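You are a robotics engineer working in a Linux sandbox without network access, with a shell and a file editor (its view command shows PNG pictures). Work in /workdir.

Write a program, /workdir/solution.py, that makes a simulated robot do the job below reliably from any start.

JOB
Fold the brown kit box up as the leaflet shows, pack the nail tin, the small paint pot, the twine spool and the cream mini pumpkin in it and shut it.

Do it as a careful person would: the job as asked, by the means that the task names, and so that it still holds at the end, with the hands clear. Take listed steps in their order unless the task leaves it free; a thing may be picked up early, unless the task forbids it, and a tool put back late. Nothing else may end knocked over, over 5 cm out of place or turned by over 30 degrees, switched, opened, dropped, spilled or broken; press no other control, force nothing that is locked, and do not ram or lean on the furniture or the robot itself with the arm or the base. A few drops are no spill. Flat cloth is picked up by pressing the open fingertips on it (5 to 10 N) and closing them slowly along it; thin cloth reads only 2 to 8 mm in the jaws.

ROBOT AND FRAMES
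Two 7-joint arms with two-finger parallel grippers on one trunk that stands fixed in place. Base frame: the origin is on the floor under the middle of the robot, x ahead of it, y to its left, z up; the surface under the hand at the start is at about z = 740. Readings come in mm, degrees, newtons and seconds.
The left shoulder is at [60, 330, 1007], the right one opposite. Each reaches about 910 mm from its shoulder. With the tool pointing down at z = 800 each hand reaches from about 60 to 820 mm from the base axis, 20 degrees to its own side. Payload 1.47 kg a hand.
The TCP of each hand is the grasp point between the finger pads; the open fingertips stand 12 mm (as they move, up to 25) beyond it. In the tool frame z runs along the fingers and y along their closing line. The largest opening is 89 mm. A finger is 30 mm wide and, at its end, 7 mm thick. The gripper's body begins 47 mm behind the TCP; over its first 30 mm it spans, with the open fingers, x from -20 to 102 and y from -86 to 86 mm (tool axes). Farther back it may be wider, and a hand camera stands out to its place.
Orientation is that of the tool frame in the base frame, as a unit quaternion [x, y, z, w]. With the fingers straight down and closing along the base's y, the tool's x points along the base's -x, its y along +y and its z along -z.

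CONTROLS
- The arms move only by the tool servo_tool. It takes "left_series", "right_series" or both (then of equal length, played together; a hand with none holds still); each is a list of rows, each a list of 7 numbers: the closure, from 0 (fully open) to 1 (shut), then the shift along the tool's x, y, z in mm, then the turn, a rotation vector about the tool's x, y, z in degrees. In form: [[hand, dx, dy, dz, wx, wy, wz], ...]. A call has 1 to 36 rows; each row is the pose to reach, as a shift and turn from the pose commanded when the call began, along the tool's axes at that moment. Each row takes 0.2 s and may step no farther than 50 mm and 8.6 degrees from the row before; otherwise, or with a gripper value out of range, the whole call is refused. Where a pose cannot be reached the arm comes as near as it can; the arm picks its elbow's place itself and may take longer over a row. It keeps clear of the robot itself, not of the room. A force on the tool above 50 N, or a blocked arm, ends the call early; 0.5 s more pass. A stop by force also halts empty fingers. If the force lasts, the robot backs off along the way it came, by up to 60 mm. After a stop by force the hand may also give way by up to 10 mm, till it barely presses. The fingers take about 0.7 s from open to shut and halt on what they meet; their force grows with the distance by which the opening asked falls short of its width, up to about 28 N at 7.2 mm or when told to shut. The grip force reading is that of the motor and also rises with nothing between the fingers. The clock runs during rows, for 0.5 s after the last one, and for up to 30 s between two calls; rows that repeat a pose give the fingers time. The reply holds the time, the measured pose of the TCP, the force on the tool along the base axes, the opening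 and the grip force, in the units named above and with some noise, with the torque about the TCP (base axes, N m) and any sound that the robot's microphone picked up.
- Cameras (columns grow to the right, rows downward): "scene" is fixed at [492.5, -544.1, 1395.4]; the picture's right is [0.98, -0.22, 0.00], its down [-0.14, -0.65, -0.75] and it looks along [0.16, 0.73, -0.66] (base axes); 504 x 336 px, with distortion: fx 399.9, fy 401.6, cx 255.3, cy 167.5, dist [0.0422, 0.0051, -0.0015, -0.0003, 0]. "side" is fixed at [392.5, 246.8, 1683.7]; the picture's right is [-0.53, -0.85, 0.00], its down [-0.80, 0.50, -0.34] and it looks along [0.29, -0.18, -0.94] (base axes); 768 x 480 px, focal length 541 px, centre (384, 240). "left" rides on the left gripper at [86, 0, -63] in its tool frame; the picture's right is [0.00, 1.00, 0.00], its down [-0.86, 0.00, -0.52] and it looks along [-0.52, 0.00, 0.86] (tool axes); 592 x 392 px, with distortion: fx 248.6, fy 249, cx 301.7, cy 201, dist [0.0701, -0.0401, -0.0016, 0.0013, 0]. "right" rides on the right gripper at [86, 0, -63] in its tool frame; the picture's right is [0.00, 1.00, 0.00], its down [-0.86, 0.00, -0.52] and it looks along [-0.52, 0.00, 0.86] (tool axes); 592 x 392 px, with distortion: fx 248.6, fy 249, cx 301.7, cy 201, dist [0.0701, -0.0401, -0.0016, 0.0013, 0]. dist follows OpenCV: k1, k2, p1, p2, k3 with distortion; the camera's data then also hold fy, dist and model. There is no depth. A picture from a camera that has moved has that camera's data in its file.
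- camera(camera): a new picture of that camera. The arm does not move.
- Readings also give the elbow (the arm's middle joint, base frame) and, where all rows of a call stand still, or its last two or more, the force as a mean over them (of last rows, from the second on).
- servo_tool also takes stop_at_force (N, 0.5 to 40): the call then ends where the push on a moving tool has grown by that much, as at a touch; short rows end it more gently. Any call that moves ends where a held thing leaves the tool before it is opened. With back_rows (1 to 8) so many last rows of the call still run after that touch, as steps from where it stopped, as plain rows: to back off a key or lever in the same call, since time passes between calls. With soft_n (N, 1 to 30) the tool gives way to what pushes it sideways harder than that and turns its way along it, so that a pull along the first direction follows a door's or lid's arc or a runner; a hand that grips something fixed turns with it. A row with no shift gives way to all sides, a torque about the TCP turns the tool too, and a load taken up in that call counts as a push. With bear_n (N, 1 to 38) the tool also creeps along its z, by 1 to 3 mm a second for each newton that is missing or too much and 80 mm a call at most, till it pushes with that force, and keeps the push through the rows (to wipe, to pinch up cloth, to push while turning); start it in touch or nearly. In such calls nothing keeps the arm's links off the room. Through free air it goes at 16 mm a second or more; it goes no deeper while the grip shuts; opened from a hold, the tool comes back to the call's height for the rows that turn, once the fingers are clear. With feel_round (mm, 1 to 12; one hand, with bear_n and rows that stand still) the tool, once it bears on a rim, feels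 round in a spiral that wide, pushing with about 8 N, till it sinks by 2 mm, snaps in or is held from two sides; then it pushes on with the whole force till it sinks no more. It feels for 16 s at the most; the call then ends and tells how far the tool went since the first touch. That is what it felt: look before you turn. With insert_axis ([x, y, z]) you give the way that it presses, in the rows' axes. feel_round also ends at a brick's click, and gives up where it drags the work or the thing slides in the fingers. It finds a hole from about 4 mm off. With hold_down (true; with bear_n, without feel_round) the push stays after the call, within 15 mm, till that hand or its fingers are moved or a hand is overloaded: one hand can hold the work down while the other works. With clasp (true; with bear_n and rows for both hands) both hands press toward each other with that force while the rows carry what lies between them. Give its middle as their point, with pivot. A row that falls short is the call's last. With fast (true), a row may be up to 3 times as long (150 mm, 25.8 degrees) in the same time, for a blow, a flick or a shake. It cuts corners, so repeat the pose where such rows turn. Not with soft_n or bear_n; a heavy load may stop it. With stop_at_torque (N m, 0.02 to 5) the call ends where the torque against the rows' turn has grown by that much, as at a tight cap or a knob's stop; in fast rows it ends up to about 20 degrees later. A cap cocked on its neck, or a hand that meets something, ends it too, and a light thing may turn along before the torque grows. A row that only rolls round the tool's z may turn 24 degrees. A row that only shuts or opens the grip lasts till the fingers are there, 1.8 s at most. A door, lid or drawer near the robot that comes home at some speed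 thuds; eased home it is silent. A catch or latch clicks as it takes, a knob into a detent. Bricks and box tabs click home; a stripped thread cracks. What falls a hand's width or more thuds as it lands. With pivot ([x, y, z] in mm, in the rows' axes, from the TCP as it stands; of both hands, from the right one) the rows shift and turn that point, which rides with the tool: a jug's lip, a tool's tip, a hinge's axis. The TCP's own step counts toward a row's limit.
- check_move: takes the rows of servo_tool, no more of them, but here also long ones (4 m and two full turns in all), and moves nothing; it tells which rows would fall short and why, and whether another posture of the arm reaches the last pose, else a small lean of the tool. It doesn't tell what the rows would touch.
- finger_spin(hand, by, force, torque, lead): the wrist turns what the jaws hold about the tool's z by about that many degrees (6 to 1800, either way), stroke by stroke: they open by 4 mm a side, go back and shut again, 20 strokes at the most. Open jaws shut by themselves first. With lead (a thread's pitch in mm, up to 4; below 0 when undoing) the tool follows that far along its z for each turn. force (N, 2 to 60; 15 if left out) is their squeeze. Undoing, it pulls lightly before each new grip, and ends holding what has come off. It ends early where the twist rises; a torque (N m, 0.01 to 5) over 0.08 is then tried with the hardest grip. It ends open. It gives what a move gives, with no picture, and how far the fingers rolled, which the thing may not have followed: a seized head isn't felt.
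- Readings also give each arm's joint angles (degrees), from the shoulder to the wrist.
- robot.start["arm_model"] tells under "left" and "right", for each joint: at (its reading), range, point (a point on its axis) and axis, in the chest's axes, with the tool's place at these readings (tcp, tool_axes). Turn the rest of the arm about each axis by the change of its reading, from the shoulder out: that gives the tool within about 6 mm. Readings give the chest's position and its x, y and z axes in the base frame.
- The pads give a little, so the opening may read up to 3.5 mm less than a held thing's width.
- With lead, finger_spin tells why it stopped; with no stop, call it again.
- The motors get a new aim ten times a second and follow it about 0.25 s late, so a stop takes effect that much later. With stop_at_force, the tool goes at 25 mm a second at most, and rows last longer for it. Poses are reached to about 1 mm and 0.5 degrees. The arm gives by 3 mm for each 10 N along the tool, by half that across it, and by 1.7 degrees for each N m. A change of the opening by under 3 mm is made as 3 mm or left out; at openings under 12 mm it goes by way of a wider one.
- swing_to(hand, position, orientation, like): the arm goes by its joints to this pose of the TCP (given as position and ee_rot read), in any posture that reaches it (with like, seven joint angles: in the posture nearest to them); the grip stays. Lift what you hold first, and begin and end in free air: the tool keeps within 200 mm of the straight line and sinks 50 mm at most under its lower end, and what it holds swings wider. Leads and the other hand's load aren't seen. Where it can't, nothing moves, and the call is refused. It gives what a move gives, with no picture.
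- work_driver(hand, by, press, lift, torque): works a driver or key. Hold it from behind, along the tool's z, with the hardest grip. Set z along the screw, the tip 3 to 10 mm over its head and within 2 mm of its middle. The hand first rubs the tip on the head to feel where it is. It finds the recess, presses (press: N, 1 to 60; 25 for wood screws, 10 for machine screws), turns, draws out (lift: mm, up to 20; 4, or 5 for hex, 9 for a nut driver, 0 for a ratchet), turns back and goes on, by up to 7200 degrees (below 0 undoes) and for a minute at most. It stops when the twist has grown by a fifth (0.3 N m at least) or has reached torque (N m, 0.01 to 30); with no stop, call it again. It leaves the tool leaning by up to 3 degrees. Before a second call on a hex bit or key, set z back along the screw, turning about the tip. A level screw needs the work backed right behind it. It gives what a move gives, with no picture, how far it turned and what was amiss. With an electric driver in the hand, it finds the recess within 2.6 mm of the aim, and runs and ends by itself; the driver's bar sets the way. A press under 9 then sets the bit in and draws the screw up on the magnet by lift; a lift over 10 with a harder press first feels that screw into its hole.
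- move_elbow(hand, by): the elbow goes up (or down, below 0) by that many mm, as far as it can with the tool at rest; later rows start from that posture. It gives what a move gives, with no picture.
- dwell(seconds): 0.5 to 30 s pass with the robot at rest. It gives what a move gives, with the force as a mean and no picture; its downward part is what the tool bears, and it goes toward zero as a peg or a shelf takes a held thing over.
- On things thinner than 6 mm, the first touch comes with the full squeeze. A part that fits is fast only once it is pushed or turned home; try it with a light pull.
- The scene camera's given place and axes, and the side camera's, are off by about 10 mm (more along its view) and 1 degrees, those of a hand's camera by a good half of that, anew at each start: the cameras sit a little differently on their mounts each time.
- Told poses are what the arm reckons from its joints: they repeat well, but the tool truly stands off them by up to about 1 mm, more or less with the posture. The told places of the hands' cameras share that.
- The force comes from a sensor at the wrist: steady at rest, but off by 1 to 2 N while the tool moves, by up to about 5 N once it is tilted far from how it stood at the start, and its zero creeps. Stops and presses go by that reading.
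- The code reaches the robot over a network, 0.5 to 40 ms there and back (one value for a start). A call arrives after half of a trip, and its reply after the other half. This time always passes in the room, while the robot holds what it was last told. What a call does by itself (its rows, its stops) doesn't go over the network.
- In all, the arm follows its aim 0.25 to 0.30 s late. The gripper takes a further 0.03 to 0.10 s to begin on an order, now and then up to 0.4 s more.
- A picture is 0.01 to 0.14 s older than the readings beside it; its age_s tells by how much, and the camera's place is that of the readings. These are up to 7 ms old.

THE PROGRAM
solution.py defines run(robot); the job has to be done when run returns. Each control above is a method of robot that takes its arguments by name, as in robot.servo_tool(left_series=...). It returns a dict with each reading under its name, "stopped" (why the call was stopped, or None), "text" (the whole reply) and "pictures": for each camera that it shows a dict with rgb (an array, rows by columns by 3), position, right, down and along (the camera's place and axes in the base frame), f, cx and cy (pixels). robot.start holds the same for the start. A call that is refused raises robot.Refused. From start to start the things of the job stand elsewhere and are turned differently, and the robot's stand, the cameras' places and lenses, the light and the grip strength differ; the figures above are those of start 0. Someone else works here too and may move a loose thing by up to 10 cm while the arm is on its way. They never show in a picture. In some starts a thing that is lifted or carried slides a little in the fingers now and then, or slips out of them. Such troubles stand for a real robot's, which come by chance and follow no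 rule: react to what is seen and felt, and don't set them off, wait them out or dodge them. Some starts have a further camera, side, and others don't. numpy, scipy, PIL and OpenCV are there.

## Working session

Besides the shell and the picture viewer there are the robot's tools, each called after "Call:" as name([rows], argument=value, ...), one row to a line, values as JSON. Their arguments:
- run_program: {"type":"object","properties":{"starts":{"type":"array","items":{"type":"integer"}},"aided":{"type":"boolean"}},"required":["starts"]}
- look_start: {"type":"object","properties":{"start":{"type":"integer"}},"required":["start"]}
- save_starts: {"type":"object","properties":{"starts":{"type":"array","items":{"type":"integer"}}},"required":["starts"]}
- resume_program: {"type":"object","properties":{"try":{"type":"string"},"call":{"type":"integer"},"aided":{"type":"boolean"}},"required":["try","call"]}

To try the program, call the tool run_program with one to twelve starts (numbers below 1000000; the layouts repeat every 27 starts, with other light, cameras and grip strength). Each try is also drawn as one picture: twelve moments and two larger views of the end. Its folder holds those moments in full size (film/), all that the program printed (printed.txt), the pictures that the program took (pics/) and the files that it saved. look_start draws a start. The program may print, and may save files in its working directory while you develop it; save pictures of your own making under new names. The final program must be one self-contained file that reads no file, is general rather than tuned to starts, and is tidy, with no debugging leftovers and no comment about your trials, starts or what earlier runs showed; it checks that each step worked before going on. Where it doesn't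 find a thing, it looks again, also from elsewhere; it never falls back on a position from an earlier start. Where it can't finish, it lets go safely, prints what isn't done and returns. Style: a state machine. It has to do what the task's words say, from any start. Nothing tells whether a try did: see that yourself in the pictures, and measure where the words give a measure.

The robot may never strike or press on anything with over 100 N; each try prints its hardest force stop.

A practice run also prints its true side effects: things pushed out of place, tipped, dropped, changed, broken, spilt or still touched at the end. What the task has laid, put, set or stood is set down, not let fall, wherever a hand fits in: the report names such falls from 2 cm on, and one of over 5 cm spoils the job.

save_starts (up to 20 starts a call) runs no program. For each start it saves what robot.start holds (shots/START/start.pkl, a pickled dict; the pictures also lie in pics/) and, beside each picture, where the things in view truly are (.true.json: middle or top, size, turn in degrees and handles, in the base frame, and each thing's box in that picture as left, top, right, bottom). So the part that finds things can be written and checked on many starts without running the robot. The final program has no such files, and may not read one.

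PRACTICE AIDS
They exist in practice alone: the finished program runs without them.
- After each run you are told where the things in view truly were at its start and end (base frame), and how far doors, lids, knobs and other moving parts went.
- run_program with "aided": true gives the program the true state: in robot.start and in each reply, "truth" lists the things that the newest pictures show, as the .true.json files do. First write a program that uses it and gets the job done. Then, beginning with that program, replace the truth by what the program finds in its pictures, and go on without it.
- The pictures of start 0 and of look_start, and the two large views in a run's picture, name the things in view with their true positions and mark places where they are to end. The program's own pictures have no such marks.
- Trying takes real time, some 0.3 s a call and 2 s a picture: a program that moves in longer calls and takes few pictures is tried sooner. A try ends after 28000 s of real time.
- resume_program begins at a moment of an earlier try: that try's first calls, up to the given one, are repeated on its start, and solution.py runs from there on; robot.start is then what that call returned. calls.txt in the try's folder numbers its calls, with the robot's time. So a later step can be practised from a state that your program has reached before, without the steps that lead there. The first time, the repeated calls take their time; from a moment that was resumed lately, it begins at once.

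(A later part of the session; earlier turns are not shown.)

```bash
cd /workdir; cat dev/c_job.py
```

```text
# ---------------------------------------------------------------- the job

CLEAR, HIGH, FINGER = 115.0, 215.0, 8.0
INSIDE_EDGE, CARRY, GRIP = 46.0, 82.0, 26.0
SIDES = {-1: "near", 1: "far"}
Grasp = namedtuple("Grasp", "name hand heading tilt across wide")
SLOTS = [np.array([u, v, CARD]) for u in (-37.0, 37.0) for v in (-22.0, 34.0)]


def nearer_hand(place):
    return "left" if place[1] > 0 else "right"


def tilt_to_reach(away, heading):
    """How far a hand with this heading must lean back to reach a place that lies so far from its shoulder."""
    wrists = {tilt: away - WRIST * sind(tilt) * np.array([cosd(heading), sind(heading)]) for tilt in range(0, 45, 2)}
    return min([tilt for tilt, wrist in wrists.items() if np.linalg.norm(wrist) < REACH], default=45)


def clearance(points, obstacles):
    return (np.linalg.norm(points[:, None, :2] - obstacles[:, :2], axis=2) - obstacles[:, 2]).min()


class Job:
    """The states of the job. Each is a method that gives the next state's name, or raises Trouble."""

    def __init__(self, robot):
        self.robot, self.arms, self.eyes = robot, Arms(robot), Eyes(robot)
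        self.box, self.angles, self.fixed_cameras = None, {}, []
        self.things, self.packed, self.dropped, self.lying, self.grasps = {}, {}, {}, {}, []
        self.pressed, self.failures, self.interrupted = {}, Counter(), None

    # ------------------------------------------------------------ small moves

    @property
    def lid_hand(self):
        return HANDS[self.box.mirror < 0]

    @property
    def front_hand(self):
        return HANDS[self.box.mirror > 0]

    @property
    def grasp(self):
        return self.grasps[-1]

    def outward(self, hand):
        """The direction along the box toward this hand's end."""
        return V if hand == self.lid_hand else -V

    def by_edge(self, inside, y):
        """The box's frame when it lies square to the table's edge, its middle this far inside it."""
        edge = self.eyes.edge
        return Frame(*edge.to_base(inside * U + y * V)[:2], edge.heading, self.box.mirror)

    def card_points(self, frame, above=-np.inf):
        """The outlines of the box's panels as seen from above, when it lies at this frame; only the higher parts if asked."""
        points = np.concatenate([RIMS[name][0] @ matrix.T + shift for name, (matrix, shift) in fold_up(frame, self.angles).items()])
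        return points[points[:, 2] > TABLE + above, :2]

    def room(self, frame, places):
        """How far the card at this frame stays from the nearest of some places."""
        card = self.card_points(frame)
        return min([np.linalg.norm(card - place, axis=1).min() for place in places], default=np.inf)

    def work_place(self, inside):
        """A place at the table's edge where both hands reach the box well and it keeps clear of the things."""
        frames = [self.by_edge(inside, y * self.box.mirror) for y in range(-65, 40, 10)]
        return max(frames, key=lambda frame: min(self.room(frame, self.things.values()), 52))

    def pinch(self, hand, pose, what):
        self.arms.move(hand, pose.opened(0))
        require(self.arms.width(hand) > 1.2, f"the fingers missed the {what}")

    def press(self, poses, force):
        """Goes down to poses that just touch, then on till each hand bears this force, straight down."""
        arms = self.arms
        arms.move_both({hand: [pose.shifted(10 * Z)] for hand, pose in poses.items()})
        free = {hand: arms.force(hand) for hand in poses}
        offsets = {hand: np.array([-0.1, 0, -0.55]) * force for hand in poses}
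        for _ in range(5):
            arms.move_both({hand: [pose.shifted(offsets[hand])] for hand, pose in poses.items()}, pace=8)
            self.pressed.update(offsets)
            borne = {hand: arms.force(hand) - free[hand] for hand in poses}
            if all(f[2] > 0.85 * force and np.hypot(*f[:2]) < 0.5 + 0.07 * force for f in borne.values()):
                return
            for hand, f in borne.items():
                offsets[hand] = offsets[hand] + np.append(0.6 * f[:2], -np.clip((force - f[2]) / 1.6, -3, 6))
        require(min(f[2] for f in borne.values()) > force / 2, "there is nothing under the fingers to press on")

    def rise(self, *hands, height=CLEAR):
        """Eases off what the hands press on and takes them straight up."""
        paths = {}
        for hand in hands:
            eased = self.arms.aim[hand].shifted(-self.pressed.pop(hand, 0 * Z))
            tips = eased.height()
            if tips < height - 1:
                paths[hand] = [eased, eased.shifted(min(5, height - tips) * Z), eased.shifted((height - tips) * Z)]
        if paths:
            self.arms.move_both(paths)

    def travel(self, hand, pose, swing=False):
        """Goes through free air. Where the hand has far to turn it swings by the joints, high above everything."""
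        if swing or np.linalg.norm(self.arms.aim[hand].spin(pose)) > 100 or self.arms.twisted(hand):
            self.rise(hand, height=HIGH)
            self.arms.swing(hand, pose.shifted(max(HIGH - pose.height(), 0) * Z))
        self.arms.move(hand, pose)

    def park(self, hand):
        self.rise(hand, height=140)
        self.travel(hand, Frame(430, SHOULDERS[hand][1], 0).pose(HIGH * Z, -Z, U, OPEN))

    def holding_pose(self, frame, hand, u, away):
        out = self.outward(hand)
        return frame.pose(u * U + away * out + 6.5 * Z, leaning(out, 30), U)

    def hold_down(self, hand, u=0.0, away=32.0):
        """Holds the box's bottom down with shut fingers that lean out of the other hand's way."""
        pose = self.holding_pose(self.box, hand, u, away)
        self.travel(hand, pose.shifted(CLEAR * Z))
        self.press({hand: pose}, 25)

    # ------------------------------------------------------------ looking

    def survey(self):
        """Finds the flat blank and the table's edge, and learns from them how the cameras really sit."""
        arms, eyes, again = self.arms, self.eyes, self.failures["survey"]
        for error in eyes.errors.values():
            error[:] = 0
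        views = [eyes.view(camera, None if again else picture) for camera, picture in self.robot.start["pictures"].items()]
        rough = eyes.rough_box(views, {})
        middle = Frame(540, np.clip(rough.to_base(69 * V)[1], -90, 170) if rough else 50, 0)
        ends, height = {"left": V, "right": -V}, (210 + 50 * again) * Z
        for hand, out in ends.items():
            arms.swing(hand, middle.pose(170 * out + height, -Z, out, OPEN))
        views += [eyes.view(hand) for hand in HANDS]
        arms.move_both({hand: [middle.pose(50 * U + 140 * out + height, leaning(out, 20), U, OPEN)]
                        for hand, out in ends.items()})
        views += [eyes.view(hand) for hand in HANDS]
        close = [view for view in views if view.camera in HANDS]
        rough, eyes.edge = eyes.rough_box(views, {}), eyes.find_edge(close)
        require(rough, "the flat box is not to be seen")
        box, _, met = eyes.fit(views, rough, {}, calibrate=eyes.cameras, reaches=(30, 20, 12, 7, 4))
        require(np.mean(met) > 0.45, "the flat box's outline is unclear")
        eyes.edge = eyes.find_edge(close)
        require(eyes.edge, "the table's edge is not to be seen")
        self.box = box
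        self.fixed_cameras = [view.camera for view, share in zip(views, met) if view.camera not in HANDS and share > 0.4]
        seen = find_things(close, list(THINGS), table_grid(CELL, 0, 540, 940, -420, 540), box)
        self.things = {name: place for name, place in seen.items() if self.room(box, [place]) > 25}
        self.dev.compare('survey', met)  #dev
        self.dev.things()  #dev
        return "lay_out"

    def looking_pose(self, hand):
        out = self.outward(hand)
        return self.box.pose(40 * U + 30 * V + 150 * out + 180 * Z, leaning(out, 20), U, OPEN)

    def views(self):
        return [self.eyes.view(camera) for camera in (*HANDS, *self.fixed_cameras)]

    def look(self, *creases, back_off=True):
        """Measures the box's place and these creases, and gives the pictures."""
        arms, eyes = self.arms, self.eyes
        if back_off:
            self.rise(*HANDS)
            arms.move_both({hand: [self.looking_pose(hand)] for hand in HANDS})
        views = self.views()
        self.dev.before(creases)  #dev
        box, angles, met = self.measure(views, self.box, creases, (14, 7, 4))
        if np.mean(met) < 0.36:
            rough = eyes.rough_box(views, self.angles, [box.mirror]) or self.box
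            box, angles, met = max((box, angles, met), self.measure(views, rough, creases, (30, 20, 12, 7, 4)),
                                   key=lambda result: np.mean(result[2]))
            print('  searched', met)  #dev
        require(np.mean(met) > 0.27, "the box is not to be seen as it should be")
        self.box, self.angles = box, angles
        self.dev.compare('look', met)  #dev
        return views

    def measure(self, views, box, creases, reaches):
        box, angles, met = self.eyes.fit(views, box, self.angles, creases, reaches=reaches)
        likeliest = dict(angles)
        for crease in creases:
            others = [angle for angle in range(0, 100, 12) if abs(angle - angles[crease]) > 17]
            likeliest[crease] = self.eyes.likeliest(views, box, likeliest, crease, others)
        return (box, angles, met) if likeliest == angles else self.eyes.fit(views, box, likeliest, creases)

    def check(self, least, *creases):
        for crease in creases:
            require(self.angles[crease] >= least, f"the {crease} stands at only {self.angles[crease]:.0f} degrees")

    def confirm(self, views, crease, *others):
        """Checks that a crease stands as it should, and not at one of these other angles."""
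        box = self.eyes.fit(views, self.box, self.angles)[0]
        self.angles[crease] = self.eyes.likeliest(views, box, self.angles, crease, others)
        require(self.angles[crease] not in others, f"the {crease} is not where it should be")

    # ------------------------------------------------------------ the blank to the table's edge

    def drag(self, goal):
        """Slides the flat blank to another place with a hand on its front wall and one on its back wall."""
        arms, start = self.arms, self.box
        poses = {hand: self.holding_pose(start, hand, 0, 108) for hand in HANDS}
        arms.move_both({hand: [pose.shifted(CLEAR * Z)] for hand, pose in poses.items()})
        self.press(poses, 10)
        count = max(np.linalg.norm(goal.origin - start.origin) / 14, abs(goal.heading - start.heading) / 4)
        frames = [Frame(*(start.origin + part * (goal.origin - start.origin))[:2],
                        start.heading + part * (goal.heading - start.heading), start.mirror)
                  for part in steps(0, 1, 1 / max(count, 1))]
        arms.move_both({hand: [self.holding_pose(frame, hand, 0, 108).shifted(self.pressed[hand]) for frame in frames]
                        for hand in HANDS})
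        self.box = goal

    def lay_out(self):
        """Brings the blank to where its near side overhangs the table's edge, so that a finger gets under it."""
        goal = self.work_place(85)
        for _ in range(3):
            self.drag(goal)
            self.look()
            if np.linalg.norm(self.box.origin - goal.origin) < 12 and abs(self.box.heading - goal.heading) < 3.5:
                return "near_side"
        raise Trouble("the flat box does not follow the fingers")

    # ------------------------------------------------------------ sides and ears

    def under_edge(self, hinge, out, length, angle, lean, camera, width=OPEN, bite=13.0):
        """The pose in which the outer pad bears a panel that stands at this angle: on its edge, later on its face."""
        along = out * cosd(angle) + Z * sind(angle)
        edge = hinge + Z * CARD / 2 + length * along + CARD / 2 * (out * sind(angle) - Z * cosd(angle))
        slope = along if angle > 90 - lean else -leaning(out, lean)
        return self.box.pose(edge - bite * slope, leaning(out, lean), camera, width, out)

    def near_side(self):
        """Lifts the overhanging side from below and creases it well past upright, as it springs back."""
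        arms, hand = self.arms, self.front_hand

        def bearing(angle):
            return self.under_edge(-SIDE_HINGE * U - 45 * V, -U, 48.5, angle, 28, -V, bite=15)

        self.hold_down(self.lid_hand, 20)
        below = bearing(0).shifted(-13 * Z)
        above = below.back(70)
        self.travel(hand, above.shifted(60 * Z))
        arms.move(hand, above, below, *[bearing(angle) for angle in steps(0, 143, 9)])
        arms.wait(4)
        arms.move(hand, *[bearing(angle) for angle in steps(143, 62, 12)])
        self.angles["near side"] = 77
        self.look("near side")
        self.check(66, "near side")
        return "far_side"

    def side_grip(self, frame, sign, angle, tilt=0.0, width=0.0):
        """A pose on the near (-1) or far (1) side at its angle, with the blank tipped over the table's edge."""
        tip = turn(V, -tilt)
        along = sign * U * cosd(angle) + Z * sind(angle)
        point = (INSIDE_EDGE + sign * SIDE_HINGE) * U - sign * 50 * V + Z * CARD / 2 + 21 * along
        return frame.pose(tip @ point - INSIDE_EDGE * U, -tip @ along, -sign * V, width)

    def far_side(self):
        """Tips the blank over the table's edge by its near side, which lifts the far side into the other hand."""
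        arms, holder, hand = self.arms, self.lid_hand, self.front_hand
        angle, goal = self.angles["near side"], self.by_edge(INSIDE_EDGE, self.box.origin[1])
        grip = self.side_grip(self.box, -1, angle, width=30)
        astride = self.side_grip(goal, 1, 47, 17, OPEN)
        self.travel(hand, astride.shifted(50 * Z + 8 * goal.axes[:, 0]))
        self.travel(holder, grip.back(90))
        arms.move(holder, grip)
        self.pinch(holder, self.side_grip(self.box, -1, angle), "near side")
        arms.move(holder, self.side_grip(goal, -1, angle), self.side_grip(goal, -1, angle, 17), pace=15)
        self.box = goal
        arms.move(hand, astride.shifted(8 * goal.axes[:, 0]), astride)
        self.pinch(hand, self.side_grip(goal, 1, 47, 17), "far side")
        free = self.side_grip(goal, -1, angle, 17, 36)
        arms.move(holder, free)
        arms.move(holder, free.back(55), self.side_grip(goal, -1, 90, 0, 36).shifted(goal.axes @ (130 * V + 110 * Z)))
        arms.move(hand, *[self.side_grip(goal, 1, angle) for angle in steps(64, 136, 7)])
        arms.wait(2)
        arms.move(hand, *[self.side_grip(goal, 1, angle) for angle in steps(129, 84, 7)])
        arms.jaws(hand, 30)
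        self.angles["far side"] = 77
        self.look("near side", "far side")
        self.check(66, "far side")
        return "ears"

    def fold_ear(self, hand, sign, fold=146):
        """Takes an ear between the fingers and turns it about its crease."""
< truncated lines 289-616 >
...2]) < END_HINGE))

    def over_thing(self, height, width):
        place = self.things[self.grasp.name]
        return self.holding(Frame(*place, self.grasp.heading), (height + CARD * self.in_box(place)) * Z, -U, width)

    def aim_at_thing(self):
        """Measures the thing's place from close by. Tells how far off it was."""
        name, hand = self.grasp[:2]
        place = self.things[name]
        seen = find_things([self.eyes.view(hand)], [name], grid_about(place, 60), self.box, least=0.2)
        self.dev.aimed(name, place, seen)  #dev
        require(name in seen and np.linalg.norm(seen[name] - place) < 16, f"the {name} is no longer where it was")
        self.things[name] = seen[name]
        return np.linalg.norm(seen[name] - place)

    def check_hold(self):
        require(30 < self.arms.width(self.grasp.hand) < 60, f"the {self.grasp.name} is not in the fingers")

    def choose(self):
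        """Chooses the next thing: first one that lies astray in the box, else the one that needs the hand tilted most."""
        if "nail tin" in self.lying and self.lying["nail tin"].width < 38:
            return "topple"
        plans = {name: self.plan_grasp(name) for name in self.things}
        for name, grasp in plans.items():
            if not grasp and self.in_box(self.things[name]):
                self.packed[name] = self.things.pop(name)
        if any(plans.values()):
            self.grasps.append(max(filter(None, plans.values()), key=lambda grasp: (self.in_box(self.things[grasp.name]), grasp.tilt)))
            return "pick"
        require(not self.things, "the fingers can't get at the " + " and the ".join(self.things))
        self.look("back wall")
        return "shut" if len(self.packed) == len(THINGS) else "find"

    def pick(self):
        arms, (name, hand, *_, wide) = self.arms, self.grasp
        self.park(HANDS[hand == "left"])
        self.travel(hand, self.over_thing(100, wide), swing=True)
        arms.move(hand, self.over_thing(50, wide))
        if name not in self.lying:
            self.aim_at_thing()
            arms.move(hand, self.over_thing(45, wide))
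            require(self.aim_at_thing() < 4, f"the {name} does not stand still")
        require(not arms.move(hand, self.over_thing(40, wide), self.over_thing(0, wide), pace=5, stop_at_force=4),
                "the fingers came down on something")
        arms.jaws(hand, GRIP)
        self.check_hold()
        arms.carrying = hand
        arms.move(hand, self.over_thing(CARRY, GRIP), pace=10)
        self.check_hold()
        return "place"

    def topple(self):
        """A tin on its rim is too tall for the box: the shut fingers tip it over, from the side where they have room."""
        arms, name = self.arms, "nail tin"
        place, obstacles = self.things[name], self.obstacles(name)
        tin, hand = Frame(*place, self.lying[name].bearing), nearer_hand(place)
        away = place - SHOULDERS[hand]
        heading = min((tin.heading + 90 * k for k in range(4)), key=partial(between, bearing_of(away)))
        way = max((V, -V), key=lambda way: min(clearance(tin.to_base([-38 * way]), obstacles) + 10,
                                               clearance(tin.to_base([38 * way]), obstacles)))
        tilt = tilt_to_reach(away, heading)

        def pushing(distance, height):
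            return Frame(*tin.to_base(distance * way)[:2], heading).pose((height + 15 * sind(tilt)) * Z, leaning(-U, tilt), U)

        self.park(HANDS[hand == "left"])
        self.travel(hand, pushing(-38, 110), swing=True)
        arms.move(hand, pushing(-38, 65))
        self.dropped[name] = place
        require(not arms.move(hand, pushing(-38, 38), pushing(10, 38), pace=5, stop_at_force=6), f"the {name} does not tip over")
        self.look("back wall")
        return "find"

    def set_down(self, pose, early):
        """Lowers the held thing till it stands, at this pose or at most `early` mm above it, and lets it go."""
        arms, hand = self.arms, self.grasp.hand
        touched = arms.move(hand, pose.shifted(15 * Z), pace=5, stop_at_force=4)
        touched = touched or arms.move(hand, pose.shifted(-8 * Z), pace=3, stop_at_force=3)
        self.check_hold()
        self.dev.note(f'touch {bool(touched)} {arms.aim[hand].position[2] - pose.position[2]:.1f} w{arms.width(hand):.1f}')  #dev
        require(arms.aim[hand].position[2] < pose.position[2] + early, f"the {self.grasp.name} touches too early")
        arms.carrying = None
        arms.jaws(hand, arms.width(hand) + 10)
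        self.rise(hand)

    def beside_box(self):
        """Where the carried thing passes the lid's wing on its way in, the hand leaning toward its shoulder."""
        along_box = self.box.from_base((*self.things[self.grasp.name], TABLE))[1]
        place = self.box.to_base((140, np.clip(along_box, -100, 60), 0))[:2]
        return self.holding(Frame(*place, bearing_of(place - SHOULDERS[self.grasp.hand])), CARRY * Z, -U, GRIP)

    def place(self):
        """Sets the held thing into the free slot that lies farthest from the hand's own end of the box."""
        arms, (name, hand) = self.arms, self.grasp[:2]
        out = self.outward(hand)
        taken = self.others(name).values()
        free = [slot for slot in SLOTS if all(np.linalg.norm(self.box.to_base(slot)[:2] - spot) > 49 for spot in taken)]
        require(free, "the box has no free slot")
        slot = min(free, key=lambda slot: slot @ out)
        goal = self.holding(self.box, slot, out, GRIP)
        arms.move(hand, *[self.beside_box()] * (not self.in_box(self.things[name])), goal.shifted((CARRY - CARD) * Z))
        self.check_hold()
        self.set_down(goal, 18)
        self.packed[name] = self.box.to_base(slot)[:2]
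        del self.things[name]
        self.dev.packed(name)  #dev
        return "choose"

    # ------------------------------------------------------------ shutting

    def shut(self):
        """Goes on with the lid from where it stands."""
        return "raise_lid" if self.angles["lid"] < 55 else "tuck_flap"

    def raise_lid(self):
        """Swings the lid up from behind, past upright, which stands the back wall up and creases the lid's hinge."""
        arms, hand, holder = self.arms, self.lid_hand, self.front_hand
        grip = self.box.pose(-SIDE_HINGE * U - 28 * V + 32 * Z, leaning(-V, 35), -V, 28)
        self.travel(holder, grip.shifted(80 * Z))
        arms.move(holder, grip.shifted(30 * Z), grip, pace=20)
        self.pinch(holder, grip, "near side")

        def raising(angle):
            return self.behind(END_HINGE * V + 1.5 * Z, V, 201, angle, 40, U, np.interp(angle, [10, 60], [13, 28]))

        def lowering(angle):
            return self.behind(END_HINGE * V + 49.5 * Z, V, 153, angle, 40, U, 28)

        below = raising(5.5)
        above = below.shifted(30 * V @ self.box.axes.T)
        self.travel(hand, above.shifted(130 * Z))
        arms.move(hand, above, below)
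        arms.move(hand, *[raising(angle) for angle in steps(6, 98, 6)], *[lowering(angle) for angle in steps(103, 128, 4)])
        arms.wait(3)
        self.dev.angles('raised')  #dev
        arms.jaws(holder, 28)
        arms.move(holder, grip.back(70))
        self.angles.update({"back wall": 91, "lid": 36})
        self.confirm(self.views(), "back wall", 10, 35, 60)
        return "tuck_wings"

    def lid_rim(self, gape, part):
        """The crease of the near wing (-1), far wing (1) or flap (0): a point on it, the way out, the lid's normal."""
        along, face = Z * sind(gape) - V * cosd(gape), Z * cosd(gape) + V * sind(gape)
        hinge = END_HINGE * V + (WALL + CARD / 2) * Z
        return (hinge + 82 * part * U + 112 * along, part * U, face) if part else (hinge + 153 * along, along, face)

    def astride(self, gape, part, push):
        """One finger holds the lid at this gape, the other stands this far outside a wing's or the flap's crease."""
        rim, out, face = self.lid_rim(gape, part)
        lean, inset = (33, 46) if part else (28, 43)
        return self.box.pose(rim - inset * out + CARD / 2 * face, -face * cosd(lean) - out * sind(lean),
                             np.cross(U, face) if part else U, (inset + push) / cosd(lean), -out)

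    def beside_wing(self, gape, push):
        rim, out, face = self.lid_rim(gape, 1)
        return self.box.pose(rim + (push + 14) * out - 25 * face, leaning(V, 42) * cosd(20) - U * sind(20), U)

    def tuck_wings(self):
        """Pushes both wings in from the sides and lowers the lid till they are inside the box."""
        arms, far, near = self.arms, self.lid_hand, self.front_hand
        lift, outside = self.box.axes @ self.lid_rim(50, 1)[2], -self.box.axes[:, 0]
        first = self.astride(50, -1, 26)
        arms.move(near, arms.aim[near].shifted(110 * outside + 70 * Z), first.shifted(65 * lift + 75 * outside))
        self.dev.angles('by')  #dev
        arms.move(near, first.shifted(30 * lift + 12 * outside), first.shifted(12 * lift), first, pace=20)
        self.dev.angles('near')  #dev
        beside = self.beside_wing(50, 26)
        arms.move(far, arms.aim[far].shifted(20 * lift), beside.shifted(55 * lift), beside)
        stages = ([(50, push) for push in steps(22, -6, 4)] + [(gape, -6) for gape in steps(50, 21, 3)]
                  + [(21, push) for push in steps(-2, 14, 4)])
        arms.move_both({near: [self.astride(gape, -1, push) for gape, push in stages],
                        far: [self.beside_wing(gape, push) for gape, push in stages]}, pace=8)
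        self.dev.angles('wings')  #dev
        self.angles.update({"near wing": 88, "far wing": 88, "back wall": 90, "lid": 68})
        self.confirm(self.views(), "lid", 20, 36, 50)
        return "tuck_flap"

    def tuck_flap(self):
        """Backs the box with one hand; the other pushes the flap in behind the front wall and presses the lid down."""
        arms, hand, fence = self.arms, self.front_hand, self.lid_hand
        behind = self.box.pose((END_HINGE + CARD / 2) * V + 24 * Z, leaning(V, 36), U, 84, V)
        arms.move(fence, arms.aim[fence].shifted(70 * Z), behind.shifted(self.box.axes @ (15 * V + 90 * Z)), behind.shifted(self.box.axes @ (12 * V + 15 * Z)))
        arms.move(fence, behind, pace=8)
        arms.move(hand, arms.aim[hand].shifted(75 * Z))
        first = self.astride(21, 0, 30)
        self.travel(hand, first.shifted(65 * Z))
        arms.move(hand, first.shifted(20 * Z), first, pace=12)
        self.dev.angles('front')  #dev
        arms.move(hand, *[self.astride(21, 0, push) for push in (*steps(26, -7, 4), -7)],
                  *[self.astride(gape, 0, -7) for gape in steps(21, 10, 2)])
        self.dev.angles('flap in')  #dev
        arms.move(hand, *[self.astride(10, 0, push) for push in steps(0, 34, 9)],
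                  *[self.astride(gape, 0, 34) for gape in steps(10, -2, 2)])
        arms.wait(3)
        self.angles.update({"flap": 89, "lid": 90})
        views = self.look()
        self.confirm(views, "lid", 82, 74, 66)
        self.confirm(views, "flap", 50, 25, 0)
        return "done"

    # ------------------------------------------------------------ after trouble

    def put_back(self):
        """Sets a thing that is still in the fingers down where it was taken from."""
        arms, hand = self.arms, self.grasp.hand
        self.dropped[self.grasp.name] = arms.aim[hand].position[:2]
        self.check_hold()
        lifted = arms.aim[hand].shifted(max(self.over_thing(CARRY, GRIP).height() - arms.aim[hand].height(), 0) * Z)
        arms.move(hand, lifted, *[self.beside_box()] * (not self.in_box(self.things[self.grasp.name])), self.over_thing(CARRY, GRIP))
        self.set_down(self.over_thing(0, GRIP), CARRY)

    def withdraw(self, hand):
        arms = self.arms
        if arms.aim[hand].height() < CLEAR + 60:
            if arms.aim[hand].width < arms.width(hand) - 1:
                arms.jaws(hand, min(arms.width(hand) + 16, OPEN))
            self.rise(hand, height=arms.aim[hand].height() + 2 - self.pressed.get(hand, 0 * Z)[2])
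            arms.move(hand, arms.aim[hand].back(50))

    def let_go(self):
        """Gets both hands clear, whatever they were doing."""
        arms = self.arms
        moves = [self.put_back] * bool(arms.carrying) + [arms.ease] * bool(arms.bearing)
        moves += [partial(self.withdraw, hand) for hand in HANDS] + [partial(self.rise, hand, height=160) for hand in HANDS]
        for move in moves:
            with suppress(Trouble, self.robot.Refused):
                move()
            arms.carrying = None

    def recover(self):
        """Looks how the box lies now and goes back to where the interrupted step begins."""
        state = RESUME.get(self.interrupted, self.interrupted)
        if self.box:
            for hand in HANDS:
                self.travel(hand, self.looking_pose(hand).shifted(50 * self.failures["recover"] * Z))
            self.look(*STEPS[state][1:], back_off=False)
        return state


STEPS = {  # state: what it does, and the creases that may stand anyhow when it has failed
    "survey": ("finding the box",),
    "lay_out": ("laying it out",),
    "near_side": ("folding up the first side", "near side"),
    "far_side": ("folding up the second side", "near side", "far side"),
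    "ears": ("folding in the ears", "near side", "far side"),
    "front_wall": ("folding up the front wall", "near side", "far side", "front wall"),
    "inner_wall": ("locking the inner wall", "near side", "far side", "front wall"),
    "back_wall": ("folding up the back wall", "back wall"),
    "wings": ("folding the lid's wings", "back wall", "near wing", "far wing"),
    "flap": ("folding the lid's flap", "back wall", "flap"),
    "find": ("packing", "back wall"),
    "shut": ("shutting the box", "back wall", "lid"),
}
RESUME = {**dict.fromkeys(("choose", "pick", "topple", "place"), "find"),
          **dict.fromkeys(("raise_lid", "tuck_wings", "tuck_flap"), "shut")}
TRIES = {"find": 6, "pick": 8, "place": 6}


def report(job):
    states = list(STEPS)
    undone = [STEPS[state][0] for state in states[states.index(RESUME.get(job.interrupted, job.interrupted)):]]
    unpacked = [name for name in THINGS if name not in job.packed]
    print("Not done: " + ", ".join(undone) + "." + (" Not in the box: " + ", ".join(unpacked) + ".") * bool(unpacked))


def run(robot):
    job, state = Job(robot), "survey"
    job, state = Dev.wrap(robot)  #dev
    while state != "done":
        try:
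            state = getattr(job, state)()
            state = job.dev.next(state)  #dev
        except (Trouble, robot.Refused) as trouble:
            print(f"Trouble in {state}: {trouble}")
            job.let_go()
            job.failures[state] += 1
            if state != "recover":
                job.interrupted = state
            if job.failures[state] >= TRIES.get(state, 3):
                report(job)
                return
            state = "recover"
    print("The box is folded, packed and shut.")
```

```bash
cd /workdir; sed -n 286,470p dev/c_job.py
```

```text
    def fold_ear(self, hand, sign, fold=146):
        """Takes an ear between the fingers and turns it about its crease."""
        arms, out, side = self.arms, self.outward(hand), self.angles[SIDES[sign] + " side"]

        def on_ear(angle, width, tilt=88.0):
            up = sign * U * cosd(tilt) + Z * sind(tilt)
            along = out * cosd(angle) + (Z * cosd(tilt) - sign * U * sind(tilt)) * sind(angle)
            point = sign * SIDE_HINGE * U + EAR_HINGE * out + 26 * up + 41 * along
            return self.box.pose(point, -up, -sign * along, width)

        first = on_ear(0, 34, side)
        self.travel(hand, first.back(65))
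        arms.move(hand, first)
        self.pinch(hand, on_ear(0, 0, side), "ear")
        arms.move(hand, *[on_ear(angle, 0) for angle in steps(0, fold, 7)])
        require(arms.width(hand) > 1.2, "the ear slipped out of the fingers")
        arms.wait(3)
        arms.move(hand, *[on_ear(angle, 0) for angle in steps(fold, fold - 49, 7)], on_ear(fold - 56, 0, side))
        arms.jaws(hand, 30)
        self.rise(hand, height=90)

    def ears(self):
        for end, hand, holder in (("front", self.front_hand, self.lid_hand), ("back", self.lid_hand, self.front_hand)):
            flat = {sign: f"{side} {end} ear" for sign, side in SIDES.items() if not self.angles.get(f"{side} {end} ear")}
            if flat:
                self.hold_down(holder, 15, 48)
                for sign, ear in flat.items():
                    self.fold_ear(hand, sign)
                    self.angles[ear] = 83
                views = self.look("near side", "far side")
                for ear in flat.values():
                    self.confirm(views, ear, 0)
        return "front_wall"

    # ------------------------------------------------------------ the front wall

    def front_wall(self):
        """Lifts the front wall by its overhanging corner and creases it."""
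        arms, hand = self.arms, self.front_hand

        def bearing(angle):
            across = np.interp(angle, [20, 60], [-70, -20])
            return self.under_edge(-END_HINGE * V + across * U, -V, 102, angle, 40, U, 40, 15)

        self.hold_down(self.lid_hand, 0, 42)
        below = bearing(0).shifted(-8 * Z)
        above = below.back(60)
        self.travel(hand, above.shifted(50 * Z))
        arms.move(hand, above, below)
        arms.move(hand, *[bearing(angle) for angle in steps(0, 92, 7)])
        arms.wait(2)
        arms.move(hand, *[bearing(angle) for angle in steps(92, 40, 13)])
        arms.move(hand, bearing(40).back(50))
        self.angles["front wall"] = 46
        self.look("near side", "far side", "front wall")
        self.check(33, "front wall")
        return "inner_wall"

    def hold_sides(self):
        """Lays the open fingers across both back ears and presses them down, which stands both sides upright."""
        arms, hand, along = self.arms, self.lid_hand, leaning(V, 80)

        def on_ears(height, width):
            return self.box.pose(84 * V + (height + 15) * Z + 22 * along, along, Z, width)

        self.travel(hand, on_ears(CLEAR, OPEN))
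        arms.move(hand, on_ears(66, OPEN))
        arms.move(hand, on_ears(50, OPEN), pace=5)
        arms.move(hand, on_ears(42, 80), pace=2)
        arms.jaws(hand, OPEN)
        arms.bear(hand, 24)
        self.angles.update({"near side": 92, "far side": 92})
        self.look("near side", "far side", "front wall", back_off=False)

    def behind_wall(self, angle):
        """The pose in which the back of the shut fingers bears the front wall at this angle."""
        pose = self.under_edge(-END_HINGE * V + 15 * U, -V, 102, angle, 40, U, 0, 15)
        return pose.shifted(self.box.axes @ (-7 * (V * cosd(40) + Z * sind(40))))

    def roll_pose(self, roll):
        """The leading fingertip on the inner wall, rolled over by this angle; the other finger backs the front wall."""
        def direction(angle):
            return V * sind(angle) + Z * cosd(angle)

        reach = np.interp(roll, [0, 60, 90, 120, 180], [38, 46, 42, 37, 40])
        point = (-END_HINGE * V + (CARD / 2 + WALL) * Z + 6.7 * direction(min(0.85 * roll, 88))
                 + reach * direction(roll) + CARD / 2 * direction(roll - 90) - V * np.interp(roll, [50, 80], [7, 0]))
        lean = np.interp(roll, [90, 120, 150, 170], [40, 27, 10, 0])
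        backing = -END_HINGE - np.interp(roll, [100, 150], [4, 1.5])
        width = (point[1] - backing) / cosd(lean) if roll > 85 else 66
        return self.box.pose(point + 15 * U, leaning(-V, lean), U, width, V)

    def inner_wall(self):
        """Rolls the inner wall over the front ears and presses the wall's top till both tabs click into their slots."""
        arms, hand, presser = self.arms, self.front_hand, self.lid_hand
        self.hold_sides()
        first = self.angles["front wall"] - 24
        arms.move(hand, self.behind_wall(first).shifted(self.box.axes @ (-45 * V + 55 * Z)), self.behind_wall(first))
        arms.move(hand, *[self.behind_wall(wall) for wall in steps(first, 80, 10)], self.roll_pose(0))
        arms.move(hand, *[self.roll_pose(roll) for roll in steps(0, 180, 4)])
        arms.jaws(hand, 0)
        self.dev.angles('shut', presser)  #dev
        require(6 < arms.width(hand) < 14, "the inner wall did not roll in")
        arms.ease()
        self.rise(presser, height=125)
        top = self.box.pose(-40 * U - 82 * V + 59 * Z, leaning((-0.7, 0.7, 0), 45), U + V)
        self.travel(presser, top.shifted(self.box.axes @ (-20 * U + 110 * V + 65 * Z)))
        arms.move(presser, top.shifted(self.box.axes @ (-20 * U + 70 * V + 40 * Z)), top.shifted(15 * Z))
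        self.press({presser: top}, 24)
        arms.jaws(hand, 22)
        for _ in range(6):
            self.dev.angles(f'clicks {arms.clicks} {arms.force(presser)}')  #dev
            if arms.clicks >= 2:
                break
            arms.jaws(hand, 0)
            arms.jaws(hand, 22)
        self.rise(presser)
        arms.move(presser, arms.aim[presser].shifted(self.box.axes @ (110 * V + 40 * Z)))
        self.travel(presser, self.looking_pose(presser))
        require(arms.clicks >= 2, "the tabs did not click home")
        self.angles.update({"near side": 89, "far side": 89, "front wall": 90, "wall top": 83, "inner wall": 97})
        self.look()
        return "back_wall"

    # ------------------------------------------------------------ back wall and lid

    def wall_grip(self, frame, width=0.0):
        return frame.pose(10 * U - 78.3 * V + 20 * Z, leaning(U, 22), U, width)

    def hold_front(self):
        """Takes hold of the finished front wall, unless the hand has it already."""
        arms, hand, grip = self.arms, self.front_hand, self.wall_grip(self.box, 30)
        if arms.aim[hand].width > 0:
            arms.move(hand, grip.back(70), grip)
            self.pinch(hand, grip, "front wall")

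    def look_at_lid(self, *creases):
        self.rise(self.lid_hand, height=150)
        self.travel(self.lid_hand, self.box.pose(40 * U + 300 * V + 230 * Z, leaning(V, 20), U, OPEN))
        self.look("back wall", *creases, back_off=False)

    def behind(self, hinge, out, length, angle, lean, camera, bite=13.0):
        """The pose in which the shut fingers bear a panel from behind: on its edge at first, later on its face."""
        along, face = out * cosd(angle) + Z * sind(angle), out * sind(angle) - Z * cosd(angle)
        edge = hinge + length * along + CARD / 2 * face
        axis, back = leaning(out, lean), Z * sind(lean) - out * cosd(lean)
        if angle < 90 - lean:
            point = edge + bite * axis - FINGER * back
        else:
            point = edge - bite * along + FINGER * abs(back @ face) * face
        return self.box.pose(point, axis, camera)

    def tuck_ear(self, sign, fold=160):
        """Sweeps a back ear well past its place with the back of the shut fingers, so that it stays inside."""
        arms, hand = self.arms, self.lid_hand

        def behind(angle, gap=0.0):
            along, face = V * cosd(angle) - sign * U * sind(angle), V * sind(angle) + sign * U * cosd(angle)
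            point = sign * SIDE_HINGE * U + EAR_HINGE * V + 24 * Z + 30 * along + (9 + gap) * face
            return self.box.pose(point, -Z, -sign * along, 0)

        first = behind(70, 14)
        self.travel(hand, first.shifted(65 * Z))
        arms.move(hand, first, *[behind(angle) for angle in steps(70, fold, 7)])
        self.dev.angles('ear')  #dev
        arms.wait(2)
        arms.move(hand, behind(fold - 25), behind(fold - 50).shifted(25 * Z), behind(fold - 60).shifted(65 * Z))
        self.angles[SIDES[sign] + " back ear"] = 95

    def back_wall(self):
        """Creases the back wall by lifting the lid's overhanging wing, then slides the box in over the table."""
        arms, hand, holder = self.arms, self.lid_hand, self.front_hand

        def behind(angle):
            pose = self.under_edge(END_HINGE * V - 98 * U, V, 194, angle, 40, U, 0, np.interp(angle, [0, 60], [15, 28]))
            return pose.shifted(self.box.axes @ (7 * (V * cosd(40) - Z * sind(40))))

        self.hold_front()
        for sign in SIDES:
            self.tuck_ear(sign)
        below = behind(0).shifted(-6 * Z)
        above = below.back(60)
        self.travel(hand, above.shifted(80 * Z))
        arms.move(hand, above, below)
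```

```bash
cd /workdir; sed -n 470,622p dev/c_job.py
```

```text
        arms.move(hand, above, below)
        arms.move(hand, *[behind(angle) for angle in steps(0, 102, 6)])
        self.dev.angles('back')  #dev
        arms.move(hand, *[behind(angle) for angle in steps(102, 25, 9)])
        arms.move(hand, behind(25).back(70))
        self.angles["back wall"] = 33
        self.look_at_lid()
        self.check(20, "back wall")
        goal = self.work_place(max(55, 510 - self.eyes.edge.origin[0]))
        arms.move(holder, self.wall_grip(goal).shifted(Z), pace=12)
        self.box = goal
        self.look_at_lid("lid")
        return "wings"

    def lid_axes(self, back, lid=0.0):
        """The lid's hinge, the direction along the lid and that of its inner face."""
        hinge = END_HINGE * V + Z * CARD / 2 + WALL * (V * cosd(back) + Z * sind(back))
        return hinge, V * cosd(back + lid) + Z * sind(back + lid), Z * cosd(back + lid) - V * sind(back + lid)

    def fold_lid_part(self, part):
        """Takes the near wing (-1), the far wing (1) or the flap (0) between the fingers and turns it over."""
        arms, hand, back = self.arms, self.lid_hand, self.angles["back wall"]

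        def on_part(back, angle, width):
            hinge, along, face = self.lid_axes(back)
            panel = (part * U if part else along) * cosd(angle) + face * sind(angle)
            if part:
                return self.box.pose(hinge + 82 * part * U + 110 * along + 22 * panel, -panel * sind(30) - along * cosd(30), panel, width)
            return self.box.pose(hinge + 153 * along + 18 * panel, -panel, U, width)

        low, fold = (back, 127) if part else (4, 140)
        astride = on_part(back, 25, OPEN)
        self.travel(hand, astride.back(45).shifted(40 * Z))
        arms.move(hand, astride.back(45), astride, on_part(back, 25, 45), on_part(back, 25, 0))
        self.pinch(hand, on_part(back, 25, 0), "wing" if part else "flap")
        arms.move(hand, *[on_part(back + min(1.5 * share, 1) * (low - back), 25 + (fold - 25) * share, 0)
                          for share in steps(0, 1, 0.06)])
        self.dev.angles('lid part')  #dev
        arms.wait(3)
        released = on_part(back if part else 12, 0.6 * fold, 50)
        arms.move(hand, *[on_part(back if part else 8, angle, 0) for angle in steps(fold, 0.6 * fold, 7)],
                  released, released.back(50).shifted(20 * Z))

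    def wings(self):
        self.hold_front()
        for sign, side in SIDES.items():
            if self.angles.get(side + " wing", 0) < 58:
                self.fold_lid_part(sign)
                self.angles[side + " wing"] = 72
        self.look_at_lid("near wing", "far wing")
        self.check(58, "near wing", "far wing")
        return "flap"

    def flap(self):
        self.hold_front()
        self.fold_lid_part(0)
        self.arms.jaws(self.front_hand, 30)
        self.angles.update({"flap": 80, "back wall": 11, "lid": 0})
        self.look("back wall", "flap")
        self.check(60, "flap")
        return "find"

    # ------------------------------------------------------------ packing

    def looking_down(self, hand, x, y, height):
        """Takes the hand to where its camera looks straight down on this place."""
        self.rise(hand, height=160)
        self.travel(hand, Frame(x - 38, y, 0).pose(height * Z, leaning(-U, 28), U, OPEN))

    def find(self):
        """Finds the things that are not packed yet, after trouble from other places each time."""
        missing = [name for name in THINGS if name not in self.packed]
        views = [self.eyes.view(hand) for hand in HANDS]
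        x, y = [(680, 180), (740, 270), (620, 300), (750, 130)][self.failures["find"] % 4]
        for hand, sign in zip(HANDS, (1, -1)):
            self.looking_down(hand, x, sign * y, 235)
        views += [self.eyes.view(hand) for hand in HANDS]
        self.things = find_things(views, missing, table_grid(CELL, 0, 390, 960, -440, 560), self.box, self.packed.values())
        self.lying = {}
        self.dev.things(views)  #dev
        for name in missing:
            if name in self.dropped:
                self.find_dropped(name, views)
        require(self.things, f"the {missing[0]} is not to be seen")
        return "choose"

    def find_dropped(self, name, views):
        """Looks from straight above whether a thing that has left the fingers stands upright, or how it lies."""
        card, taken = fold_up(self.box, self.angles), self.others(name).values()
        places = [self.things.pop(name)] if name in self.things else []
        places += [patch.place for patch in find_patches(views, name, grid_about(self.dropped[name], 240), card, taken)[:2]]
        places = self.dev.rough(name, places)  #dev
        for place in places:
            hand = nearer_hand(place)
            self.park(HANDS[hand == "left"])
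            self.looking_down(hand, *place, 170)
            above, grid = [self.eyes.view(hand)], grid_about(place, 75)
            self.things.update(find_things(above, [name], grid, self.box, taken, least=0.55))
            if name not in self.things:
                for patch in find_patches(above, name, grid, card, taken)[:1]:
                    self.things[name], self.lying[name] = patch.place, patch
            self.dev.fallen(name, place)  #dev
            if name in self.things:
                return

    def others(self, name):
        return {other: place for other, place in {**self.things, **self.packed}.items() if other != name}

    def obstacles(self, name):
        """What stands about a thing: rows of x, y and radius."""
        return np.array([(*place, THINGS[other][0]) for other, place in self.others(name).items()]
                        + [(*place, 2) for place in self.card_points(self.box, above=18)])

    def grips(self, name, bearing):
        """The headings in which a hand may take a thing, each with the thing's width between the fingers."""
        if name not in self.lying:
            headings = [bearing + offset for offset in range(-75, 76, 15)] + [self.box.heading + 90 * k for k in range(4)]
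            return [(heading, 2 * THINGS[name][0]) for heading in headings]
        patch = self.lying[name]
        return [(patch.bearing + by, 4 + patch.length * abs(sind(by)) + patch.width * abs(cosd(by))) for by in range(0, 360, 15)]

    def plan_grasp(self, name):
        """The best way to take a thing with the jaws clear of the card and the other things, or None."""
        place, obstacles, plans = self.things[name], self.obstacles(name), []
        for hand, shoulder in SHOULDERS.items():
            away = place - shoulder
            for (heading, across), gap in product(self.grips(name, bearing_of(away)), (12, 7)):
                tilt, offset = tilt_to_reach(away, heading), between(heading, bearing_of(away))
                reach = across / 2 + gap + 11
                jaws = Frame(*place, heading).to_base([(u, v, 0) for u in (-15, 0, 15) for v in steps(-reach, reach, 4)])
                room = clearance(jaws, obstacles)
                if tilt < 45 and offset < 95 and across + 2 * gap < OPEN and room > 0:
                    tried = sum(old[:2] == (name, hand) and between(old.heading, heading) < 20 for old in self.grasps)
                    cost = (tilt + 0.1 * offset + 0.01 * np.linalg.norm(away) + 3 * max(12 - room, 0)
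                            + across - 5 * gap + 5 * tried ** 2)
                    plans.append((cost, Grasp(name, hand, heading, tilt, across, across + 2 * gap)))
        return min(plans)[1] if plans else None

    def holding(self, frame, foot, toward, width):
        """The pose that holds the thing standing at this point, low enough for the pads to lie on its widest part."""
        tilt, across = self.grasp.tilt, self.grasp.across
        along, upward = leaning(toward, tilt), leaning(toward, tilt + 90)
        raised = max(3.5 + 15 * sind(tilt) - 15 + 9 * cosd(tilt), 0) / max(sind(tilt), 0.1)
        return frame.pose(foot + 15 * Z + 9 * along + raised * upward, along, -toward, across).opened(width)

    def in_box(self, place):
        return bool(np.all(np.abs(self.box.from_base((*place, TABLE))[:2]) < END_HINGE))

    def over_thing(self, height, width):
        place = self.things[self.grasp.name]
        return self.holding(Frame(*place, self.grasp.heading), (height + CARD * self.in_box(place)) * Z, -U, width)

    def aim_at_thing(self):
```

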